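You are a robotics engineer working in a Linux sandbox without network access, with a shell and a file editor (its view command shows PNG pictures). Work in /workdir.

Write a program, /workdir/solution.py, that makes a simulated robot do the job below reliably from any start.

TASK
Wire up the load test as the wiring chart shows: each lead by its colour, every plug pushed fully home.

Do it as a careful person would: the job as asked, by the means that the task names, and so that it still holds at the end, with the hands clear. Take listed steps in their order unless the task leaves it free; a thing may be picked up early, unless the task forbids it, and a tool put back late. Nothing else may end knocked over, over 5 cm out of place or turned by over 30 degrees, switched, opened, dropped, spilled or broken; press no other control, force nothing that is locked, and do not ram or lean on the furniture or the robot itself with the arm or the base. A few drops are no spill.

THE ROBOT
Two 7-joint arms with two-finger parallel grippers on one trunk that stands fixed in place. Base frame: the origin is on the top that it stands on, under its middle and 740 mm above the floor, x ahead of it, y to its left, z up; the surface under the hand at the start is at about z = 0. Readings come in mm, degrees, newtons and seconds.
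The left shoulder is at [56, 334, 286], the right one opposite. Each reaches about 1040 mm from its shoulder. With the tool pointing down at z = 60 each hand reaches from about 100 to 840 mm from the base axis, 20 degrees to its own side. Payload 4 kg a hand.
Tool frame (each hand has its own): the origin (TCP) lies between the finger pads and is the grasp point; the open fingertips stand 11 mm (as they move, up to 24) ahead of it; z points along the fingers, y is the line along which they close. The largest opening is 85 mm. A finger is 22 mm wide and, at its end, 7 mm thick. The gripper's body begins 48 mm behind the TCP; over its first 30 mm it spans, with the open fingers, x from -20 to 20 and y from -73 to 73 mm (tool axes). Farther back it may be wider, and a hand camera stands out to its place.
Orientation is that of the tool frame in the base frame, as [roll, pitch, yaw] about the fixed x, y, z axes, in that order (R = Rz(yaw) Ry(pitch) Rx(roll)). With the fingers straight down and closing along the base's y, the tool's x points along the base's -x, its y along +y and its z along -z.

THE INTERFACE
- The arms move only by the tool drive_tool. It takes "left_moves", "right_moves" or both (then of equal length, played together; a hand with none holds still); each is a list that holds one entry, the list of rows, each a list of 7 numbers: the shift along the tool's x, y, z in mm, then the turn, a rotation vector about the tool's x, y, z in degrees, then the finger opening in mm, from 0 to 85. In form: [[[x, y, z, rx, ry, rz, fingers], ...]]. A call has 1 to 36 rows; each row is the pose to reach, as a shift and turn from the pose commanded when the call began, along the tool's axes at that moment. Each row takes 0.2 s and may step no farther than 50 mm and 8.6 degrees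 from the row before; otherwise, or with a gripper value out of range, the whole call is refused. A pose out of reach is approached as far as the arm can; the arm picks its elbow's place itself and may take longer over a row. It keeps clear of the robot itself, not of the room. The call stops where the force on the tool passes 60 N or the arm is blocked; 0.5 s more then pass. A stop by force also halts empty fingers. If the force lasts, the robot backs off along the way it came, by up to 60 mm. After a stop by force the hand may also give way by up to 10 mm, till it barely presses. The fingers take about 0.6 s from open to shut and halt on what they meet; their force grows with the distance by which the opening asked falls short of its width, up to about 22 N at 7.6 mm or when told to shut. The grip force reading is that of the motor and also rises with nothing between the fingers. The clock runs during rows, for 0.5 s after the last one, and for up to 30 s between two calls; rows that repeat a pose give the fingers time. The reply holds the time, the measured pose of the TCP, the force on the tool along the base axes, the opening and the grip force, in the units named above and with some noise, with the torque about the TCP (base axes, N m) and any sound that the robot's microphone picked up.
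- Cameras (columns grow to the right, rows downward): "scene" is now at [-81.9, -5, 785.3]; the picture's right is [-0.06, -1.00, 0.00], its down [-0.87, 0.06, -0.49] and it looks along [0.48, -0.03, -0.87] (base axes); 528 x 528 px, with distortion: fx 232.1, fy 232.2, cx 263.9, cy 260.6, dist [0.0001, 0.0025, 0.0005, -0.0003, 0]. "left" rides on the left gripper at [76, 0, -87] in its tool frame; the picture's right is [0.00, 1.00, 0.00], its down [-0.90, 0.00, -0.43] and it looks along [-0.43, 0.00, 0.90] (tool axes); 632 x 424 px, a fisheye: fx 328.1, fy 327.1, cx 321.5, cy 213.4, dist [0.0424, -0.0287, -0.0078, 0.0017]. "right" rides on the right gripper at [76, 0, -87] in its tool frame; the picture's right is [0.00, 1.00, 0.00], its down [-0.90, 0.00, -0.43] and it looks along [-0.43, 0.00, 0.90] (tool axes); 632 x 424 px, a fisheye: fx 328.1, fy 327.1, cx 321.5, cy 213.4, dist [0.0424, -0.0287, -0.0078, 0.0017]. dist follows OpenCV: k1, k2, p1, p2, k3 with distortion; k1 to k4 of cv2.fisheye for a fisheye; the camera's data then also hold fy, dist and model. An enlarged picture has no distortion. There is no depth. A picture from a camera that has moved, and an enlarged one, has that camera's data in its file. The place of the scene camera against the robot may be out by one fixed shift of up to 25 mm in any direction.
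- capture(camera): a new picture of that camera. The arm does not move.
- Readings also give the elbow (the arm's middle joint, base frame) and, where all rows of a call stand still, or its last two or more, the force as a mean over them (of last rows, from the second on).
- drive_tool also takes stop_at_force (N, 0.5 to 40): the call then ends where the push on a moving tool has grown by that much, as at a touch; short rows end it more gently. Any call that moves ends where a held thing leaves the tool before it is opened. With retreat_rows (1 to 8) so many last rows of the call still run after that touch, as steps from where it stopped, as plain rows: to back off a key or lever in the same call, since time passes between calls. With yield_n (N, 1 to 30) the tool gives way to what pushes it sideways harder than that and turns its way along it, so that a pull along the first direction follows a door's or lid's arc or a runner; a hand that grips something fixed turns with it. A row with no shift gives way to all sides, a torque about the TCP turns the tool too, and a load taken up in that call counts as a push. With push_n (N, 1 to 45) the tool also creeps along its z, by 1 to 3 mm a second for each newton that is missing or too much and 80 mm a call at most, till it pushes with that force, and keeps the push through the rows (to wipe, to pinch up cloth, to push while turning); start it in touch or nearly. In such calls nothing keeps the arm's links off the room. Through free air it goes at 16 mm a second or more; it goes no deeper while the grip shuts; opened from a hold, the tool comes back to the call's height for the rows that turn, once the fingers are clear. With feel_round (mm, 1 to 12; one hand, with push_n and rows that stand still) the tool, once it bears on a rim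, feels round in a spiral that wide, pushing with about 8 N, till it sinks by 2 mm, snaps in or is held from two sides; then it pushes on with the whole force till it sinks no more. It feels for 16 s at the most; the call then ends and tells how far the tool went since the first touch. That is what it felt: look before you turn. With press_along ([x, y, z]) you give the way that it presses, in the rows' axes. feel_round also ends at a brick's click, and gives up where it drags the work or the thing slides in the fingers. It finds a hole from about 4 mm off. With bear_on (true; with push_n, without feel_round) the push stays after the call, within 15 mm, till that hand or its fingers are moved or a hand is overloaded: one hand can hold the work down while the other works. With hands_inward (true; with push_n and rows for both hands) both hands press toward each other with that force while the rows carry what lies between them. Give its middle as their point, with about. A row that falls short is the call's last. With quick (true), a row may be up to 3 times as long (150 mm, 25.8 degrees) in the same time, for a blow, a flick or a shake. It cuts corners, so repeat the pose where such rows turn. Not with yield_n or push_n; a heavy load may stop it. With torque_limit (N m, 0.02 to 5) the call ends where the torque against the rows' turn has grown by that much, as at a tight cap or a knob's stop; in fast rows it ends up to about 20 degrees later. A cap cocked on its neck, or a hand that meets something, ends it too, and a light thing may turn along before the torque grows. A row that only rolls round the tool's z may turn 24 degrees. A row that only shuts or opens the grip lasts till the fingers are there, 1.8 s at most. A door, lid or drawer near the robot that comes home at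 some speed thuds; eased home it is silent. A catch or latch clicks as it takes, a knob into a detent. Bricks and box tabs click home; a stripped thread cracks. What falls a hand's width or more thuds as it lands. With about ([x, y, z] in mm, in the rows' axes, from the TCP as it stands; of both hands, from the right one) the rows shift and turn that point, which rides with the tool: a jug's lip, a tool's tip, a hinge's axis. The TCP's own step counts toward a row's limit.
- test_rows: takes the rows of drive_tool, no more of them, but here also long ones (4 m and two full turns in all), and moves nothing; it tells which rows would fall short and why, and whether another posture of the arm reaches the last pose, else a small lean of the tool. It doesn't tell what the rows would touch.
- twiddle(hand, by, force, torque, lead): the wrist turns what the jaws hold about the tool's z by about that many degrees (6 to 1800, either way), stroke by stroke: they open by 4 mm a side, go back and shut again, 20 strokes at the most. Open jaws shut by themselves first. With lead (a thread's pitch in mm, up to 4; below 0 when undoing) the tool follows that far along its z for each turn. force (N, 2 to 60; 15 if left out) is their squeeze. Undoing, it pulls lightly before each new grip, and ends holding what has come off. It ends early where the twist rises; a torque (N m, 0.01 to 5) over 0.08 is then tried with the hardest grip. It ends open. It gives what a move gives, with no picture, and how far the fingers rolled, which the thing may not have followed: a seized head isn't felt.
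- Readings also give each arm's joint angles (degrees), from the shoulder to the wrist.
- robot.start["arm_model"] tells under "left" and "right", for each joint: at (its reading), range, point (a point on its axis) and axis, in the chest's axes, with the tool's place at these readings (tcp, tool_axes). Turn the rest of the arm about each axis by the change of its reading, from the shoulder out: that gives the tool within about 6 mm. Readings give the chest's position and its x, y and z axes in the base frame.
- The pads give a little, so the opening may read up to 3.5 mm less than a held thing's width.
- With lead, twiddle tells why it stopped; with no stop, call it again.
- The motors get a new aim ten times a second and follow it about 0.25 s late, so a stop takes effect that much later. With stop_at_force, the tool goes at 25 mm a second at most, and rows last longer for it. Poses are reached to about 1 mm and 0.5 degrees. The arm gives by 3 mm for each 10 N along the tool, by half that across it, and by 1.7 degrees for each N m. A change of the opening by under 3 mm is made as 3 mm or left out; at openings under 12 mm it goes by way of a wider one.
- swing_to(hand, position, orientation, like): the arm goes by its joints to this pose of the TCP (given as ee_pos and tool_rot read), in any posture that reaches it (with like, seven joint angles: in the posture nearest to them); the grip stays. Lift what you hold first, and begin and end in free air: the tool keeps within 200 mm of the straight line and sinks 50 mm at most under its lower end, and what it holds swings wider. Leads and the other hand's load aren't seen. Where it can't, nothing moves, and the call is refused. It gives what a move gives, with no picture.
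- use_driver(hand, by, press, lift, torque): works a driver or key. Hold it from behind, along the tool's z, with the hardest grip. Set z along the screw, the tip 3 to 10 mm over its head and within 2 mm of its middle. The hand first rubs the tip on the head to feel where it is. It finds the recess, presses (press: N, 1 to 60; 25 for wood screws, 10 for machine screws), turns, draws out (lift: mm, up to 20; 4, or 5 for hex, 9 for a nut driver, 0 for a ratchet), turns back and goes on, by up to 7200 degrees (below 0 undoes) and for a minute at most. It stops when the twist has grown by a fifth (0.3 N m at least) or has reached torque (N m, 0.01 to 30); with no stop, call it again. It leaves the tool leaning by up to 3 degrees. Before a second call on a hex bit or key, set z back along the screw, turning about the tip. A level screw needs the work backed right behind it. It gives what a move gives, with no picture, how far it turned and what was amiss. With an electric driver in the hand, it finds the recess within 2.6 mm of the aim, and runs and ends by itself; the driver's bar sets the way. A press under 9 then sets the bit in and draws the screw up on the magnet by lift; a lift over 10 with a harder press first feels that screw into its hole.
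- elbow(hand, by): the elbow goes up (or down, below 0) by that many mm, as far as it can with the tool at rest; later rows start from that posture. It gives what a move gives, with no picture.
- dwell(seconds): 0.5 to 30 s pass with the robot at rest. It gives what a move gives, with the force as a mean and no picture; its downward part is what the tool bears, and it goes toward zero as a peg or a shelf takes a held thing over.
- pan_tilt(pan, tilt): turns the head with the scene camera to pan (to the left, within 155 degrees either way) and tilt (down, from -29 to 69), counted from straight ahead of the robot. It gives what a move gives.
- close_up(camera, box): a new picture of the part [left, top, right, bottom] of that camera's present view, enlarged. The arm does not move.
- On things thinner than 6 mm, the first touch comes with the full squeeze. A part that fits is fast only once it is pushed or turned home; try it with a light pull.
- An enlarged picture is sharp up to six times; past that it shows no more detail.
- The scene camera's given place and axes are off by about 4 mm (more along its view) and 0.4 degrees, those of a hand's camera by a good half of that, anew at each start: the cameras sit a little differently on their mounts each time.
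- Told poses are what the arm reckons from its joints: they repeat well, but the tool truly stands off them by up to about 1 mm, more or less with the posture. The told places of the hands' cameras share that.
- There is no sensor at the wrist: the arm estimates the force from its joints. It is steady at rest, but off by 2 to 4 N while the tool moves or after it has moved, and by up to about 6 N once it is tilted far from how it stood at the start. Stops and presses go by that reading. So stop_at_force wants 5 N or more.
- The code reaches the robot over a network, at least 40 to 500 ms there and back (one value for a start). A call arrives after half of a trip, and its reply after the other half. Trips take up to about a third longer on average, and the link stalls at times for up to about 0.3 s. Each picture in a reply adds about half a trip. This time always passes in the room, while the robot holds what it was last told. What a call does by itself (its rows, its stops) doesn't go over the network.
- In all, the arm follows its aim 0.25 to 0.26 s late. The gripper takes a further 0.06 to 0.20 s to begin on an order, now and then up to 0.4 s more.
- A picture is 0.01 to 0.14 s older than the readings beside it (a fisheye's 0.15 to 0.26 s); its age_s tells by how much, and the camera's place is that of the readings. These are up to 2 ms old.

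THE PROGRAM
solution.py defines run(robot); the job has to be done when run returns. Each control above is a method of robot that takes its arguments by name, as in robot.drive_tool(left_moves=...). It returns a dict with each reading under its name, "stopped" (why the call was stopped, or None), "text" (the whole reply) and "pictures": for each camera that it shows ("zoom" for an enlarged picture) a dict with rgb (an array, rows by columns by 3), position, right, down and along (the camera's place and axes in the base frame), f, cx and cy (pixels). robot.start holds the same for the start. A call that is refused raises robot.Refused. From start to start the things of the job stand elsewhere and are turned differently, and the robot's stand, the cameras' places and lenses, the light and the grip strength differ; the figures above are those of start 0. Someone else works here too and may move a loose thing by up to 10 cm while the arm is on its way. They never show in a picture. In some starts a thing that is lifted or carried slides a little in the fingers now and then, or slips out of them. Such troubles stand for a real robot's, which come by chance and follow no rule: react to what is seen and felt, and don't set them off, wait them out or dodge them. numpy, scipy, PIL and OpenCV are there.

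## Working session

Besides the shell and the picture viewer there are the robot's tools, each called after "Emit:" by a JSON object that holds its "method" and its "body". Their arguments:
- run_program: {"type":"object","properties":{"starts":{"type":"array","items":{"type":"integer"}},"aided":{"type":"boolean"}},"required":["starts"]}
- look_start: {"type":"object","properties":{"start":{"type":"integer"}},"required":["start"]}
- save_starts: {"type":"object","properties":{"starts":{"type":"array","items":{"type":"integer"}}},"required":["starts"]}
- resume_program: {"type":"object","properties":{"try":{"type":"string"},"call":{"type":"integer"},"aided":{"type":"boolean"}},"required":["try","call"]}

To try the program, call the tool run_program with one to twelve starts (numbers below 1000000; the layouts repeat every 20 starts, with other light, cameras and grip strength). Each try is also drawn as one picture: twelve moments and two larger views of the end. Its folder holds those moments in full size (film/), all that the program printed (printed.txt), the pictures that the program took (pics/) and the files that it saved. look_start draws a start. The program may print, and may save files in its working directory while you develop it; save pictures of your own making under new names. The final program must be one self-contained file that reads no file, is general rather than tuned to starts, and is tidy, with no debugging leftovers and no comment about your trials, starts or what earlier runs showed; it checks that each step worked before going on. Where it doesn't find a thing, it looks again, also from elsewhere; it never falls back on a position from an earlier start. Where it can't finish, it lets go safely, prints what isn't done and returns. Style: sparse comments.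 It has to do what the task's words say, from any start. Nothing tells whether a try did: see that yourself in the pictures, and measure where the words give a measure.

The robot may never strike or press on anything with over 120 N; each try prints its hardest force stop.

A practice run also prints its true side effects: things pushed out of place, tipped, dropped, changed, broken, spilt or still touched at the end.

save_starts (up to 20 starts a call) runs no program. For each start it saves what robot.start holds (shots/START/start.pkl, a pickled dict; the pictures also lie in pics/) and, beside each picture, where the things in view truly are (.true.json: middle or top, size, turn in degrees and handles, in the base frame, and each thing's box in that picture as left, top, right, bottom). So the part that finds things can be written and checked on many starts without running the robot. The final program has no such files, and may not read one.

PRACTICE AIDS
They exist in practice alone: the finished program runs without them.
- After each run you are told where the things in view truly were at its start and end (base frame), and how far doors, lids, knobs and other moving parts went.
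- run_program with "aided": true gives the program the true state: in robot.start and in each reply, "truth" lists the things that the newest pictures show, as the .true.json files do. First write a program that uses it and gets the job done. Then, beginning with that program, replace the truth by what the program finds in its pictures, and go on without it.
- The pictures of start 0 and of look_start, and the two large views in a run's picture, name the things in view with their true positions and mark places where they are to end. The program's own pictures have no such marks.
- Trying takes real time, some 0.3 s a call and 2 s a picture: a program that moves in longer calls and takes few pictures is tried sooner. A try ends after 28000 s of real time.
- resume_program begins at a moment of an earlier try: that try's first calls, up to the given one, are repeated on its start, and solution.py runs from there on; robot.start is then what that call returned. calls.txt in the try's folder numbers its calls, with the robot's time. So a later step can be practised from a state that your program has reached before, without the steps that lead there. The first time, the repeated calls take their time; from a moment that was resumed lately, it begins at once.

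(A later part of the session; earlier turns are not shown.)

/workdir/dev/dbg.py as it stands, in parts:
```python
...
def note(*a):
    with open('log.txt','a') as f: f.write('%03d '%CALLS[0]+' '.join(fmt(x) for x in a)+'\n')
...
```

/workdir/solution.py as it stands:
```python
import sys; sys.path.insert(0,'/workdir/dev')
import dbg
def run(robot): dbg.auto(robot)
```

Emit:
{"method": "run_program", "body": {"starts": [260,261,262,263,264,265,266,268,271,272,275,276]}}

```text
start 260: the program ran to its end; ended at 814 s after 320 calls; force stops 0; side effects: none; picture: runs/044_start260/film.png
truly, at the start (base frame, mm): red test lead middle [301.0, 82.0, 3.0]; red plug middle [312.0, 297.0, 6.0], turned 144.0 degrees; red plug middle [299.0, -133.0, 6.0], turned -93.0 degrees; black test lead middle [175.0, 86.0, 3.0]; black plug middle [143.0, 297.0, 6.0], turned -158.0 degrees; black plug middle [229.0, -122.0, 6.0], turned -49.0 degrees; yellow test lead middle [161.0, -71.0, 2.0]; yellow plug middle [119.0, 139.0, 6.0], turned -148.0 degrees; yellow plug middle [207.0, -279.0, 6.0], turned -84.0 degrees; green test lead middle [310.0, 12.0, 2.0]; green plug middle [326.0, 226.0, 6.0], turned 62.0 degrees; green plug middle [292.0, -201.0, 6.0], turned -161.0 degrees; blue test lead middle [207.0, 27.0, 3.0]; blue plug middle [264.0, 233.0, 6.0], turned 45.0 degrees; blue plug middle [143.0, -178.0, 6.0], turned -108.0 degrees; bench ammeter middle [423.0, -77.0, 50.0], turned -90.0 degrees
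truly, at the end (base frame, mm): red test lead middle [266.0, 185.0, 27.0]; red plug middle [353.0, 304.0, 36.0], turned -83.0 degrees; red plug middle [357.0, 174.0, 36.0], turned -107.0 degrees; black test lead middle [245.0, 176.0, 19.0]; black plug middle [358.0, 132.0, 36.0], turned -59.0 degrees; black plug middle [356.0, 256.0, 36.0], turned 151.0 degrees; yellow test lead middle [247.0, 16.0, 14.0]; yellow plug middle [358.0, -53.0, 36.0], turned 39.0 degrees; yellow plug middle [358.0, 72.0, 36.0], turned -96.0 degrees; green test lead middle [280.0, -206.0, 21.0]; green plug middle [358.0, -211.0, 36.0], turned -90.0 degrees; green plug middle [358.0, -101.0, 36.0], turned 92.0 degrees; blue test lead middle [305.0, -129.0, 33.0]; blue plug middle [358.0, -259.0, 36.0], turned -89.0 degrees; blue plug middle [358.0, 30.0, 36.0], turned -90.0 degrees; bench supply middle [421.0, 283.0, 58.0], turned -87.0 degrees
All ten plugs are home.

start 261: the program ran to its end; ended at 867 s after 319 calls; force stops 0; side effects: none; picture: runs/044_start261/film.png
truly, at the start (base frame, mm): red test lead middle [336.0, 74.0, 2.0]; red plug middle [338.0, 289.0, 6.0], turned 75.0 degrees; red plug middle [333.0, -141.0, 6.0], turned 49.0 degrees; black test lead middle [245.0, 101.0, 2.0]; black plug middle [262.0, 315.0, 6.0], turned 120.0 degrees; black plug middle [232.0, -114.0, 6.0], turned 64.0 degrees; yellow test lead middle [165.0, 15.0, 2.0]; yellow plug middle [148.0, 229.0, 6.0], turned 144.0 degrees; yellow plug middle [183.0, -199.0, 6.0], turned 122.0 degrees; green test lead middle [302.0, 3.0, 3.0]; green plug middle [315.0, 218.0, 6.0], turned 77.0 degrees; green plug middle [298.0, -211.0, 6.0], turned 85.0 degrees; blue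 test lead middle [301.0, -82.0, 2.0]; blue plug middle [259.0, 128.0, 6.0], turned -94.0 degrees; blue plug middle [338.0, -294.0, 6.0], turned -41.0 degrees; bench ammeter middle [423.0, -77.0, 50.0], turned -90.0 degrees
truly, at the end (base frame, mm): red test lead middle [250.0, 224.0, 16.0]; red plug middle [358.0, 310.0, 36.0], turned 89.0 degrees; red plug middle [358.0, 175.0, 36.0], turned 103.0 degrees; black test lead middle [254.0, 222.0, 20.0]; black plug middle [357.0, 262.0, 36.0], turned 90.0 degrees; black plug middle [358.0, 133.0, 36.0], turned 129.0 degrees; yellow test lead middle [299.0, -5.0, 17.0]; yellow plug middle [358.0, 73.0, 36.0], turned -37.0 degrees; yellow plug middle [358.0, -53.0, 36.0], turned -169.0 degrees; green test lead middle [245.0, -152.0, 17.0]; green plug middle [358.0, -211.0, 36.0], turned 84.0 degrees; green plug middle [358.0, -101.0, 36.0], turned 90.0 degrees; blue test lead middle [275.0, -112.0, 14.0]; blue plug middle [358.0, -259.0, 36.0], turned 67.0 degrees; blue plug middle [358.0, 31.0, 36.0], turned 119.0 degrees; bench supply middle [423.0, 285.0, 58.0], turned -90.0 degrees
All ten plugs are home.

start 262: the program ran to its end; ended at 881 s after 294 calls; force stops 0; side effects: none; picture: runs/044_start262/film.png
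truly, at the start (base frame, mm): red test lead middle [289.0, 18.0, 2.0]; red plug middle [287.0, 233.0, 6.0], turned 76.0 degrees; red plug middle [290.0, -197.0, 6.0], turned 49.0 degrees; black test lead middle [198.0, 123.0, 2.0]; black plug middle [180.0, 337.0, 6.0], turned 130.0 degrees; black plug middle [216.0, -91.0, 6.0], turned 79.0 degrees; yellow test lead middle [151.0, 50.0, 2.0]; yellow plug middle [152.0, 265.0, 6.0], turned 139.0 degrees; yellow plug middle [149.0, -165.0, 6.0], turned 117.0 degrees; green test lead middle [326.0, -34.0, 2.0]; green plug middle [324.0, 181.0, 6.0], turned 51.0 degrees; green plug middle [331.0, -249.0, 6.0], turned 91.0 degrees; blue test lead middle [250.0, -61.0, 2.0]; blue plug middle [250.0, 154.0, 6.0], turned 114.0 degrees; blue plug middle [248.0, -276.0, 6.0], turned 55.0 degrees; bench ammeter middle [423.0, -77.0, 50.0], turned -90.0 degrees
truly, at the end (base frame, mm): red test lead middle [247.0, 236.0, 15.0]; red plug middle [358.0, 313.0, 36.0], turned -81.0 degrees; red plug middle [358.0, 175.0, 36.0], turned 164.0 degrees; black test lead middle [244.0, 195.0, 18.0]; black plug middle [358.0, 133.0, 36.0], turned 90.0 degrees; black plug middle [357.0, 265.0, 36.0], turned 175.0 degrees; yellow test lead middle [247.0, 21.0, 17.0]; yellow plug middle [358.0, -53.0, 36.0], turned 90.0 degrees; yellow plug middle [358.0, 73.0, 36.0], turned -92.0 degrees; green test lead middle [245.0, -162.0, 16.0]; green plug middle [358.0, -101.0, 36.0], turned -90.0 degrees; green plug middle [357.0, -212.0, 36.0], turned -145.0 degrees; blue test lead middle [275.0, -114.0, 14.0]; blue plug middle [358.0, 31.0, 36.0], turned -65.0 degrees; blue plug middle [358.0, -259.0, 36.0], turned -109.0 degrees; bench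 supply middle [424.0, 289.0, 58.0], turned -90.0 degrees
All ten plugs are home.

start 263: the program ran to its end; ended at 761 s after 266 calls; force stops 0; side effects: none; picture: runs/044_start263/film.png
truly, at the start (base frame, mm): red test lead middle [260.0, 103.0, 2.0]; red plug middle [250.0, 318.0, 6.0], turned 78.0 degrees; red plug middle [270.0, -112.0, 6.0], turned 54.0 degrees; black test lead middle [197.0, 101.0, 2.0]; black plug middle [180.0, 315.0, 6.0], turned 129.0 degrees; black plug middle [213.0, -114.0, 6.0], turned 78.0 degrees; yellow test lead middle [172.0, 7.0, 2.0]; yellow plug middle [157.0, 222.0, 6.0], turned 144.0 degrees; yellow plug middle [188.0, -207.0, 6.0], turned 122.0 degrees; green test lead middle [315.0, 8.0, 2.0]; green plug middle [305.0, 223.0, 6.0], turned 75.0 degrees; green plug middle [327.0, -206.0, 6.0], turned 94.0 degrees; blue test lead middle [290.0, -70.0, 2.0]; blue plug middle [299.0, 145.0, 6.0], turned 93.0 degrees; blue plug middle [301.0, -285.0, 6.0], turned 73.0 degrees; bench supply middle [423.0, 285.0, 58.0], turned -90.0 degrees
truly, at the end (base frame, mm): red test lead middle [247.0, 234.0, 15.0]; red plug middle [358.0, 175.0, 36.0], turned 66.0 degrees; red plug middle [357.0, 309.0, 36.0], turned 115.0 degrees; black test lead middle [245.0, 205.0, 17.0]; black plug middle [358.0, 133.0, 36.0], turned -76.0 degrees; black plug middle [358.0, 261.0, 36.0], turned -112.0 degrees; yellow test lead middle [246.0, 20.0, 17.0]; yellow plug middle [358.0, -53.0, 36.0], turned 90.0 degrees; yellow plug middle [358.0, 73.0, 36.0], turned -173.0 degrees; green test lead middle [245.0, -158.0, 15.0]; green plug middle [358.0, -101.0, 36.0], turned 16.0 degrees; green plug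 middle [357.0, -212.0, 36.0], turned 55.0 degrees; blue test lead middle [275.0, -114.0, 14.0]; blue plug middle [358.0, -259.0, 36.0], turned -42.0 degrees; blue plug middle [358.0, 31.0, 36.0], turned 136.0 degrees; bench supply middle [424.0, 285.0, 58.0], turned -90.0 degrees
All ten plugs are home.

start 264: the program ran to its end; ended at 789 s after 292 calls; force stops 0; side effects: none; picture: runs/044_start264/film.png
truly, at the start (base frame, mm): red test lead middle [304.0, 104.0, 3.0]; red plug middle [283.0, 318.0, 6.0], turned 58.0 degrees; red plug middle [347.0, -106.0, 6.0], turned -56.0 degrees; black test lead middle [208.0, 91.0, 2.0]; black plug middle [209.0, 306.0, 6.0], turned 110.0 degrees; black plug middle [202.0, -124.0, 6.0], turned 86.0 degrees; yellow test lead middle [177.0, -30.0, 2.0]; yellow plug middle [166.0, 184.0, 6.0], turned 119.0 degrees; yellow plug middle [168.0, -245.0, 6.0], turned 93.0 degrees; green test lead middle [320.0, 12.0, 2.0]; green plug middle [335.0, 225.0, 6.0], turned 36.0 degrees; green plug middle [301.0, -201.0, 6.0], turned 141.0 degrees; blue test lead middle [257.0, -90.0, 2.0]; blue plug middle [273.0, 124.0, 6.0], turned 107.0 degrees; blue plug middle [240.0, -304.0, 6.0], turned 50.0 degrees; bench ammeter middle [423.0, -77.0, 50.0], turned -90.0 degrees
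truly, at the end (base frame, mm): red test lead middle [247.0, 233.0, 16.0]; red plug middle [357.0, 310.0, 36.0], turned 73.0 degrees; red plug middle [358.0, 175.0, 36.0], turned -90.0 degrees; black test lead middle [245.0, 205.0, 17.0]; black plug middle [358.0, 133.0, 36.0], turned -79.0 degrees; black plug middle [357.0, 262.0, 36.0], turned 90.0 degrees; yellow test lead middle [247.0, 22.0, 15.0]; yellow plug middle [358.0, 73.0, 36.0], turned 65.0 degrees; yellow plug middle [357.0, -53.0, 36.0], turned 118.0 degrees; green test lead middle [246.0, -165.0, 15.0]; green plug middle [358.0, -101.0, 36.0], turned 64.0 degrees; green plug middle [357.0, -211.0, 36.0], turned 91.0 degrees; blue test lead middle [276.0, -114.0, 13.0]; blue plug middle [358.0, 31.0, 36.0], turned -63.0 degrees; blue plug middle [358.0, -259.0, 36.0], turned -112.0 degrees; bench supply middle [423.0, 285.0, 58.0], turned -90.0 degrees
All ten plugs are home.

start 265: the program ran to its end; ended at 807 s after 293 calls; force stops 0; side effects: none; picture: runs/044_start265/film.png
truly, at the start (base frame, mm): red test lead middle [260.0, 137.0, 2.0]; red plug middle [240.0, 351.0, 6.0], turned 79.0 degrees; red plug middle [280.0, -77.0, 6.0], turned 54.0 degrees; black test lead middle [195.0, 97.0, 3.0]; black plug middle [205.0, 308.0, 6.0], turned 176.0 degrees; black plug middle [171.0, -110.0, 6.0], turned -100.0 degrees; yellow test lead middle [193.0, -89.0, 2.0]; yellow plug middle [168.0, 124.0, 6.0], turned 114.0 degrees; yellow plug middle [215.0, -302.0, 6.0], turned 127.0 degrees; green test lead middle [314.0, 59.0, 2.0]; green plug middle [312.0, 274.0, 6.0], turned 51.0 degrees; green plug middle [318.0, -156.0, 6.0], turned 91.0 degrees; blue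 test lead middle [207.0, -26.0, 3.0]; blue plug middle [248.0, 185.0, 6.0], turned 167.0 degrees; blue plug middle [168.0, -237.0, 6.0], turned 31.0 degrees; bench ammeter middle [423.0, -77.0, 50.0], turned -90.0 degrees
truly, at the end (base frame, mm): red test lead middle [248.0, 232.0, 15.0]; red plug middle [358.0, 175.0, 36.0], turned 39.0 degrees; red plug middle [357.0, 310.0, 36.0], turned -103.0 degrees; black test lead middle [245.0, 205.0, 16.0]; black plug middle [358.0, 133.0, 36.0], turned 106.0 degrees; black plug middle [357.0, 262.0, 36.0], turned -146.0 degrees; yellow test lead middle [248.0, 20.0, 13.0]; yellow plug middle [358.0, -53.0, 36.0], turned 87.0 degrees; yellow plug middle [358.0, 73.0, 36.0], turned 102.0 degrees; green test lead middle [247.0, -159.0, 15.0]; green plug middle [358.0, -101.0, 36.0], turned -86.0 degrees; green plug middle [358.0, -211.0, 36.0], turned 59.0 degrees; blue test lead middle [272.0, -112.0, 21.0]; blue plug middle [358.0, -259.0, 36.0], turned -25.0 degrees; blue plug middle [358.0, 31.0, 36.0], turned -137.0 degrees; bench supply middle [423.0, 285.0, 58.0], turned -90.0 degrees
All ten plugs are home.

start 266: the program ran to its end; ended at 756 s after 294 calls; force stops 0; side effects: none; picture: runs/044_start266/film.png
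truly, at the start (base frame, mm): red test lead middle [291.0, 73.0, 2.0]; red plug middle [287.0, 288.0, 6.0], turned 88.0 degrees; red plug middle [297.0, -142.0, 6.0], turned 80.0 degrees; black test lead middle [254.0, -54.0, 2.0]; black plug middle [222.0, 158.0, 6.0], turned 119.0 degrees; black plug middle [285.0, -267.0, 6.0], turned 88.0 degrees; yellow test lead middle [156.0, 42.0, 2.0]; yellow plug middle [195.0, 254.0, 6.0], turned 129.0 degrees; yellow plug middle [118.0, -169.0, 6.0], turned 107.0 degrees; green test lead middle [326.0, -50.0, 2.0]; green plug middle [331.0, 164.0, 6.0], turned 49.0 degrees; green plug middle [322.0, -265.0, 6.0], turned 89.0 degrees; blue test lead middle [281.0, -144.0, 2.0]; blue plug middle [242.0, 68.0, 6.0], turned 111.0 degrees; blue plug middle [326.0, -354.0, 6.0], turned 94.0 degrees; dummy load middle [423.0, -285.0, 55.0], turned -90.0 degrees
truly, at the end (base frame, mm): red test lead middle [246.0, 189.0, 17.0]; red plug middle [358.0, 259.0, 36.0], turned -30.0 degrees; red plug middle [358.0, 125.0, 36.0], turned -90.0 degrees; black test lead middle [247.0, 149.0, 16.0]; black plug middle [358.0, 211.0, 36.0], turned 89.0 degrees; black plug middle [358.0, 83.0, 36.0], turned -180.0 degrees; yellow test lead middle [247.0, -43.0, 15.0]; yellow plug middle [358.0, 23.0, 36.0], turned -49.0 degrees; yellow plug middle [358.0, -103.0, 36.0], turned 93.0 degrees; green test lead middle [246.0, -207.0, 15.0]; green plug middle [357.0, -262.0, 36.0], turned 105.0 degrees; green plug middle [358.0, -151.0, 36.0], turned -108.0 degrees; blue test lead middle [275.0, -164.0, 14.0]; blue plug middle [358.0, -19.0, 36.0], turned 58.0 degrees; blue plug middle [358.0, -310.0, 36.0], turned -113.0 degrees; dummy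 load middle [424.0, -285.0, 55.0], turned -90.0 degrees
All ten plugs are home.

start 268: the program ran to its end; ended at 836 s after 312 calls; force stops 0; side effects: none; picture: runs/044_start268/film.png
truly, at the start (base frame, mm): red test lead middle [235.0, 158.0, 3.0]; red plug middle [223.0, 373.0, 6.0], turned 60.0 degrees; red plug middle [244.0, -57.0, 6.0], turned -81.0 degrees; black test lead middle [126.0, 115.0, 3.0]; black plug middle [125.0, 330.0, 6.0], turned 154.0 degrees; black plug middle [140.0, -99.0, 6.0], turned -54.0 degrees; yellow test lead middle [121.0, -25.0, 2.0]; yellow plug middle [145.0, 188.0, 6.0], turned 133.0 degrees; yellow plug middle [93.0, -238.0, 6.0], turned -162.0 degrees; green test lead middle [268.0, -1.0, 2.0]; green plug middle [259.0, 213.0, 6.0], turned 66.0 degrees; green plug middle [281.0, -216.0, 6.0], turned 94.0 degrees; blue test lead middle [239.0, 80.0, 2.0]; blue plug middle [257.0, 292.0, 6.0], turned -69.0 degrees; blue plug middle [223.0, -134.0, 6.0], turned -67.0 degrees; bench supply middle [373.0, 335.0, 58.0], turned -90.0 degrees
truly, at the end (base frame, mm): red test lead middle [203.0, 306.0, 22.0]; red plug middle [307.0, 360.0, 36.0], turned 89.0 degrees; red plug middle [308.0, 225.0, 36.0], turned 122.0 degrees; black test lead middle [200.0, 260.0, 16.0]; black plug middle [307.0, 312.0, 36.0], turned 140.0 degrees; black plug middle [308.0, 183.0, 36.0], turned -53.0 degrees; yellow test lead middle [241.0, 63.0, 18.0]; yellow plug middle [308.0, 123.0, 36.0], turned 89.0 degrees; yellow plug middle [306.0, 2.0, 36.0], turned -93.0 degrees; green test lead middle [196.0, -80.0, 27.0]; green plug middle [308.0, -161.0, 36.0], turned 96.0 degrees; green plug middle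 [303.0, -45.0, 36.0], turned -91.0 degrees; blue test lead middle [228.0, -68.0, 13.0]; blue plug middle [308.0, 81.0, 36.0], turned 68.0 degrees; blue plug middle [308.0, -209.0, 36.0], turned 90.0 degrees; bench supply middle [373.0, 335.0, 58.0], turned -90.0 degrees
All ten plugs are home.

start 271: the program ran to its end; ended at 674 s after 268 calls; force stops 0; side effects: none; picture: runs/044_start271/film.png
truly, at the start (base frame, mm): red test lead middle [243.0, 134.0, 2.0]; red plug middle [210.0, 342.0, 6.0], turned 14.0 degrees; red plug middle [289.0, -69.0, 6.0], turned 11.0 degrees; black test lead middle [180.0, 55.0, 2.0]; black plug middle [142.0, 266.0, 6.0], turned 123.0 degrees; black plug middle [218.0, -157.0, 6.0], turned 56.0 degrees; yellow test lead middle [193.0, -86.0, 3.0]; yellow plug middle [208.0, 127.0, 6.0], turned -105.0 degrees; yellow plug middle [206.0, -300.0, 6.0], turned 106.0 degrees; green test lead middle [314.0, -27.0, 2.0]; green plug middle [340.0, 186.0, 6.0], turned 42.0 degrees; green plug middle [290.0, -241.0, 6.0], turned 82.0 degrees; blue test lead middle [273.0, 15.0, 3.0]; blue plug middle [258.0, 225.0, 6.0], turned 145.0 degrees; blue plug middle [256.0, -198.0, 6.0], turned 154.0 degrees; bench supply middle [423.0, 285.0, 58.0], turned -90.0 degrees
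truly, at the end (base frame, mm): red test lead middle [248.0, 243.0, 13.0]; red plug middle [358.0, 175.0, 36.0], turned -37.0 degrees; red plug middle [357.0, 310.0, 36.0], turned 116.0 degrees; black test lead middle [246.0, 200.0, 17.0]; black plug middle [357.0, 262.0, 36.0], turned -142.0 degrees; black plug middle [358.0, 133.0, 36.0], turned 138.0 degrees; yellow test lead middle [247.0, 18.0, 18.0]; yellow plug middle [358.0, 73.0, 36.0], turned -50.0 degrees; yellow plug middle [358.0, -53.0, 36.0], turned 136.0 degrees; green test lead middle [247.0, -154.0, 14.0]; green plug middle [358.0, -101.0, 36.0], turned -71.0 degrees; green plug middle [358.0, -221.0, 36.0], turned 91.0 degrees; blue test lead middle [277.0, -114.0, 27.0]; blue plug middle [358.0, 31.0, 36.0], turned -25.0 degrees; blue plug middle [358.0, -269.0, 36.0], turned 105.0 degrees; bench supply middle [423.0, 285.0, 58.0], turned -90.0 degrees
All ten plugs are home.

start 272: the program ran to its end; ended at 789 s after 314 calls; force stops 0; side effects: none; picture: runs/044_start272/film.png
truly, at the start (base frame, mm): red test lead middle [324.0, 133.0, 2.0]; red plug middle [308.0, 347.0, 6.0], turned 69.0 degrees; red plug middle [339.0, -82.0, 6.0], turned 39.0 degrees; black test lead middle [177.0, 106.0, 2.0]; black plug middle [134.0, 316.0, 6.0], turned -140.0 degrees; black plug middle [213.0, -104.0, 6.0], turned -79.0 degrees; yellow test lead middle [183.0, -17.0, 3.0]; yellow plug middle [188.0, 198.0, 6.0], turned -92.0 degrees; yellow plug middle [176.0, -232.0, 6.0], turned 112.0 degrees; green test lead middle [319.0, -35.0, 2.0]; green plug middle [315.0, 180.0, 6.0], turned 25.0 degrees; green plug middle [324.0, -250.0, 6.0], turned 89.0 degrees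; blue test lead middle [251.0, 64.0, 2.0]; blue plug middle [251.0, 279.0, 6.0], turned 114.0 degrees; blue plug middle [251.0, -151.0, 6.0], turned 56.0 degrees; bench supply middle [423.0, 285.0, 58.0], turned -90.0 degrees
truly, at the end (base frame, mm): red test lead middle [247.0, 237.0, 14.0]; red plug middle [358.0, 309.0, 36.0], turned 78.0 degrees; red plug middle [358.0, 175.0, 36.0], turned 105.0 degrees; black test lead middle [245.0, 203.0, 17.0]; black plug middle [358.0, 133.0, 36.0], turned -8.0 degrees; black plug middle [358.0, 261.0, 36.0], turned 97.0 degrees; yellow test lead middle [246.0, 17.0, 17.0]; yellow plug middle [358.0, 73.0, 36.0], turned 22.0 degrees; yellow plug middle [358.0, -53.0, 36.0], turned -96.0 degrees; green test lead middle [245.0, -158.0, 17.0]; green plug middle [358.0, -211.0, 36.0], turned 87.0 degrees; green plug middle [358.0, -101.0, 36.0], turned 90.0 degrees; blue test lead middle [276.0, -113.0, 13.0]; blue plug middle [358.0, 31.0, 36.0], turned -35.0 degrees; blue plug middle [358.0, -259.0, 36.0], turned -129.0 degrees; bench supply middle [424.0, 285.0, 58.0], turned -90.0 degrees
All ten plugs are home.

start 275: the program ran to its end; ended at 836 s after 316 calls; force stops 0; side effects: none; picture: runs/044_start275/film.png
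truly, at the start (base frame, mm): red test lead middle [242.0, 121.0, 2.0]; red plug middle [254.0, 335.0, 6.0], turned 72.0 degrees; red plug middle [230.0, -94.0, 6.0], turned 46.0 degrees; black test lead middle [186.0, 157.0, 2.0]; black plug middle [207.0, 371.0, 6.0], turned 109.0 degrees; black plug middle [164.0, -57.0, 6.0], turned 69.0 degrees; yellow test lead middle [141.0, -48.0, 3.0]; yellow plug middle [95.0, 162.0, 6.0], turned -76.0 degrees; yellow plug middle [179.0, -260.0, 6.0], turned 131.0 degrees; green test lead middle [252.0, 37.0, 2.0]; green plug middle [263.0, 251.0, 6.0], turned 47.0 degrees; green plug middle [241.0, -178.0, 6.0], turned 87.0 degrees; blue test lead middle [123.0, 140.0, 2.0]; blue plug middle [162.0, 351.0, 6.0], turned -88.0 degrees; blue plug middle [83.0, -71.0, 6.0], turned -59.0 degrees; bench supply middle [373.0, 335.0, 58.0], turned -90.0 degrees
truly, at the end (base frame, mm): red test lead middle [199.0, 294.0, 24.0]; red plug middle [308.0, 225.0, 36.0], turned 48.0 degrees; red plug middle [308.0, 359.0, 36.0], turned -91.0 degrees; black test lead middle [196.0, 241.0, 16.0]; black plug middle [308.0, 183.0, 36.0], turned -80.0 degrees; black plug middle [308.0, 311.0, 36.0], turned -91.0 degrees; yellow test lead middle [197.0, 64.0, 15.0]; yellow plug middle [308.0, -3.0, 36.0], turned -19.0 degrees; yellow plug middle [308.0, 123.0, 36.0], turned -91.0 degrees; green test lead middle [196.0, -111.0, 14.0]; green plug middle [308.0, -51.0, 36.0], turned 50.0 degrees; green plug middle [308.0, -161.0, 36.0], turned 91.0 degrees; blue test lead middle [225.0, -60.0, 23.0]; blue plug middle [308.0, -209.0, 36.0], turned 90.0 degrees; blue plug middle [308.0, 81.0, 36.0], turned -137.0 degrees; bench supply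 middle [374.0, 335.0, 58.0], turned -90.0 degrees
All ten plugs are home.

start 276: the program ran to its end; ended at 727 s after 275 calls; force stops 0; side effects: none; picture: runs/044_start276/film.png
truly, at the start (base frame, mm): red test lead middle [291.0, 160.0, 2.0]; red plug middle [329.0, 371.0, 6.0], turned 68.0 degrees; red plug middle [266.0, -54.0, 6.0], turned 68.0 degrees; black test lead middle [175.0, 130.0, 2.0]; black plug middle [228.0, 339.0, 6.0], turned 112.0 degrees; black plug middle [121.0, -78.0, 6.0], turned 60.0 degrees; yellow test lead middle [124.0, 121.0, 2.0]; yellow plug middle [178.0, 329.0, 6.0], turned 125.0 degrees; yellow plug middle [69.0, -87.0, 6.0], turned 103.0 degrees; green test lead middle [295.0, 57.0, 3.0]; green plug middle [245.0, 261.0, 6.0], turned -50.0 degrees; green plug middle [300.0, -157.0, 6.0], turned 104.0 degrees; blue test lead middle [248.0, 23.0, 2.0]; blue plug middle [236.0, 237.0, 6.0], turned 117.0 degrees; blue plug middle [259.0, -192.0, 6.0], turned 55.0 degrees; bench ammeter middle [423.0, -27.0, 50.0], turned -90.0 degrees
truly, at the end (base frame, mm): red test lead middle [248.0, 289.0, 15.0]; red plug middle [358.0, 225.0, 36.0], turned 36.0 degrees; red plug middle [358.0, 360.0, 36.0], turned -90.0 degrees; black test lead middle [246.0, 247.0, 15.0]; black plug middle [357.0, 312.0, 36.0], turned 29.0 degrees; black plug middle [358.0, 183.0, 36.0], turned -90.0 degrees; yellow test lead middle [246.0, 56.0, 17.0]; yellow plug middle [358.0, -3.0, 36.0], turned -55.0 degrees; yellow plug middle [358.0, 123.0, 36.0], turned 164.0 degrees; green test lead middle [246.0, -112.0, 15.0]; green plug middle [358.0, -51.0, 36.0], turned -62.0 degrees; green plug middle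 [358.0, -161.0, 36.0], turned 91.0 degrees; blue test lead middle [275.0, -64.0, 16.0]; blue plug middle [358.0, -209.0, 36.0], turned 74.0 degrees; blue plug middle [358.0, 81.0, 36.0], turned -67.0 degrees; bench supply middle [423.0, 335.0, 58.0], turned -90.0 degrees
All ten plugs are home.
```

```bash
cd /workdir && cp dev/final_v9.py solution.py && python3 dev/brief.py runs/044_* | sed -E 's/ (sup|boa|amm|loa)\([^)]*\)//g' | grep -v "t[0-9] 24+$" | cut -c1-190 | head -80; grep -h " unit " runs/044_start268/log.txt | tail -3;  grep -h " unit " runs/044_start260/log.txt | tail -3
```

```text
== 044_start260
118 l blu(265,230,72) [10 11 2.5 0.5]>5H slide0/-24 hooked172 FAILED
134 SEAT board [352 356 363 367] 6
168 l gre(174,-101,24) [0 24 2.5 0.5]>8 hidden FAILED
177 l gre(174,-101,24) [-20 11 2.5 4.2]>8 ly18 g12.4 ly14 g12.8 FAILED
223 l yel(209,-277,-78) [20 11 2.5 0.5]>4H t16 f6 24+
295 l blu(110,-190,162) [0 11 2.5 0.5]>9 g16.8 t8 24:2 28+
real 1056.3
== 044_start261

026 SWEEP left red [342 -95 26 0 30 0] 257
108 l gre(160,-92,30) [0 11 2.5 0.5]>7 t14 f3 24+
131 SWEEP right red [335 213 26 0 30 0] 250
166 r red(169,87,-42) [-10 24 2.5 0.5]>2 hidden ly11 t-0 24+
243 HAUL right black [255 266 24 260 0 0] [151 100 38 180 0 0] g3.0
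277 r bla(135,158,-54) [10 11 2.5 0.5]>3 FAILED
real 1103.0
== 044_start262

026 SEAT supply [344 345] 0
037 SWEEP left green [336 -208 26 0 30 0] 251
048 SWEEP right green [326 111 26 0 30 0] 241
174 r bla(155,74,-36) [-20 17 2.5 0.5]>3 ly8 t2 24:8 28+
270 l gre(184,33,42) [10 11 2.5 4.2]>7 ly4 t4 24:-1 28+
real 1061.3
== 044_start263
049 r red(176,96,-48) [0 11 2.5 4.2]>2 t6 24:-1 28+
073 r bla(213,-113,-84) [0 11 2.5 0.5]>1H t7 24:1 28+
242 l gre(190,68,60) [0 11 2.5 0.5]>7 ly5 h(-1,-0,-9)/0.87 t3 24:-2 28+
real 893.6
== 044_start264
026 r red(283,316,96) [-40 11 2.5 0.5]>0H ly10 ly9 ly4 t4 24:3 28+
063 r red(160,95,-54) [0 17 6 0.5]>2 slide0/-24 ly5 h(-0,-1,-10)/0.92 t2 24:-0 28+
136 l yel(167,181,96) [0 17 2.5 0.5]>4H t6 24:4 28+
162 r yel(156,-98,-48) [-20 11 2.5 0.5]>6 ly4 t10 18+
254 l gre(191,34,66) [0 24 2.5 0.5]>7 ly-11/0.16/0.02 FAILED
268 l gre(214,86,66) [0 11 2.5 4.2]>7 slide58/34 t4 24:-0 28+
real 999.9
== 044_start265

026 SWEEP left green [322 -111 26 0 30 0] 237
062 l gre(156,-154,18) [0 11 2.5 0.5]>8 t5 24:-1 28+
110 HAUL right red [133 132 24 -60 0 0] [233 80 38 0 0 0] g2.0
167 HAUL left yellow [125 -58 24 110 0 0] [203 -30 38 180 0 0] g2.8
224 l blu(175,-149,-54) [10 17 2.5 0.5]>9 t4 24:2 28+
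real 1084.0
== 044_start266

026 SWEEP right green [336 119 26 0 30 0] 251
089 l gre(323,-254,-84) [40 24 2.5 0.5]>8H ly-9/0.00/0.29 g2.4 FAILED
130 l gre(166,-84,36) [0 11 2.5 0.5]>7 t3 24:-2 28+
177 r bla(181,83,-36) [20 11 2.5 0.5]>3 t15 f5 24+
real 981.7
== 044_start268
072 SWEEP right green [264 167 26 0 30 0] 179
106 HAUL left blue [158 -26 24 150 0 0] [141 -165 38 45 0 0] g2.0
168 l gre(154,76,42) [30 11 2.5 4.2]>7 ly5 t4 24:5 28+
240 r bla(163,-142,-84) [0 11 2.5 0.5]>1H slide0/-24 ly5 hooked201 FAILED
256 HAUL right black [41 181 24 70 0 0] [97 170 38 0 0 0] g2.8
real 1095.5
== 044_start271

026 SEAT load [352 352] -0
151 r red(188,89,-66) [-30 24 2.5 4.2]>2 slide0/-24 c3.9 g12.4 ly7/0.00/0.33 t15 f4 24+
real 902.1
== 044_start272
072 r red(308,344,96) [-40 17 2.5 0.5]>0H g2.8 FAILED
085 SWEEP right green [320 136 26 0 30 0] 235
213 r red(180,92,-36) [10 24 2.5 0.5]>2 ly6 h(-1,-2,-7)/1.0 t11 18:10 f5 24:-8 28:-9 h(-4,-2,-22)/1.1 FAILED
267 r bla(213,-99,-78) [0 11 2.5 0.5]>1H slide0/-24 t16 f7 24+
real 993.4
== 044_start275
051 HAUL right red [162 84 24 -18 0 0] [217 180 38 0 0 0] g12.0
222 HAUL right blue [105 69 24 -100 0 0] [139 -18 38 45 0 0] g2.9
257 r blu(135,-126,-72) [-20 11 2.5 0.5]>9 slide0/-24 ly9 ly-4 t12 18:11 f1 24:-12 28:-12 h(-2,-1,-9)/1.0 FAILED
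real 1047.6
== 044_start276
210 r yel(195,323,78) [-10 17 2.5 4.2]>6H slide90/66 c3.7 hidden FAILED
219 HAUL right yellow [160 234 24 60 0 0] [125 83 38 -45 0 0] g2.8
real 927.3
312 unit board 1.00 0.00 (1 0)
312 unit ammeter 0.97 -3.0 (-2 3)
312 unit load 0.98 0.00 (1 0)
320 unit board 1.00 0.00 (1 -1)
320 unit ammeter 1.00 0.00 (1 0)
320 unit load 0.98 0.00 (1 0)
```

View /workdir/runs/044_start268/film.png

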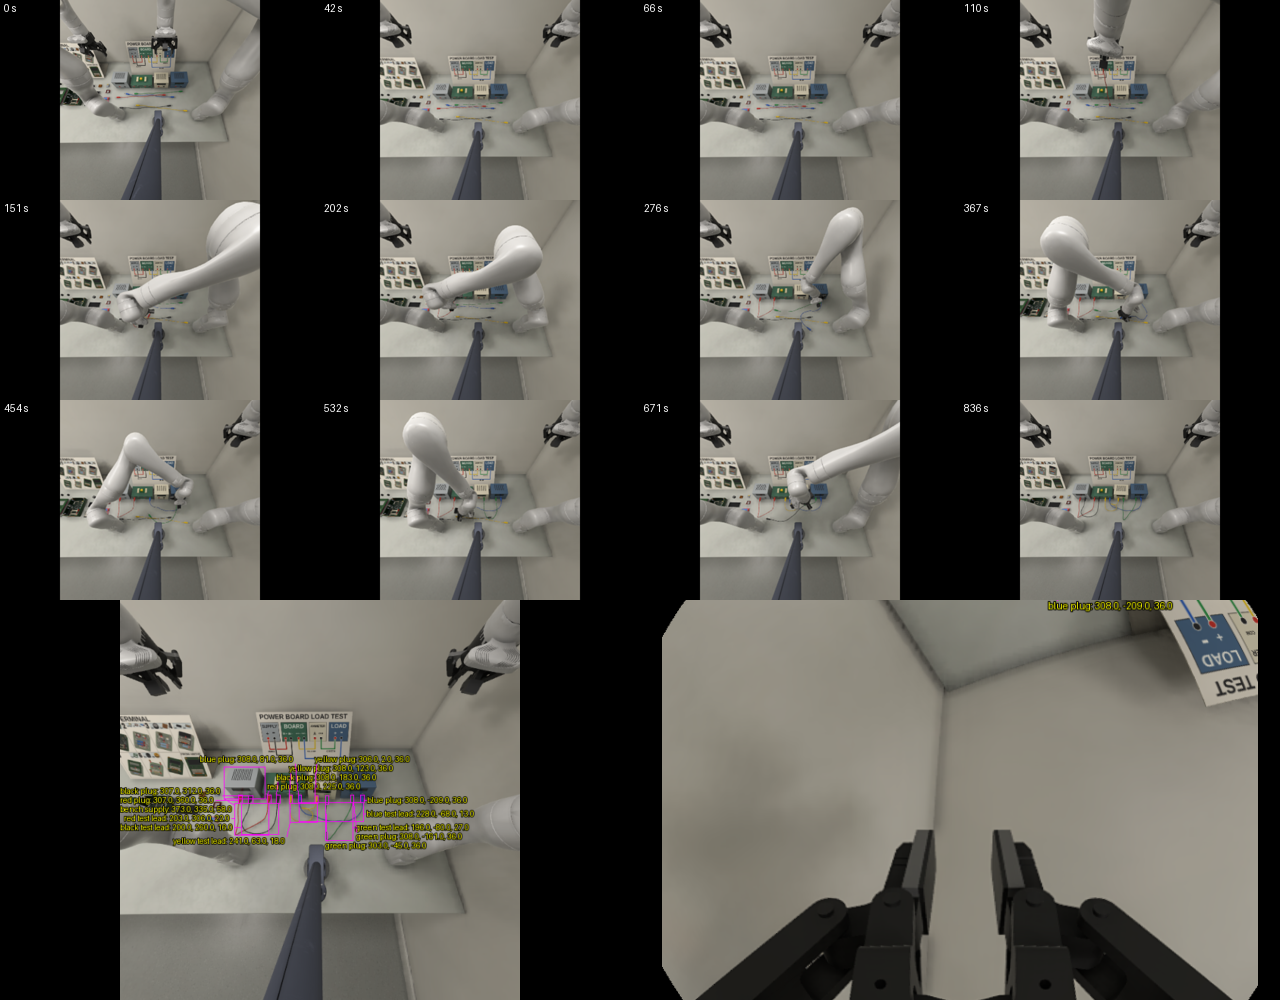

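```bash
cd /workdir && cmp solution.py dev/final_v9.py && grep -c "#dbg\|note(\|open(" solution.py; ls runs | sed 's/.*start//' | sort -n | uniq | awk '$1>=260' | tr '\n' ' '
```

```text
0
260 261 262 263 264 265 266 268 271 272 275 276 
```

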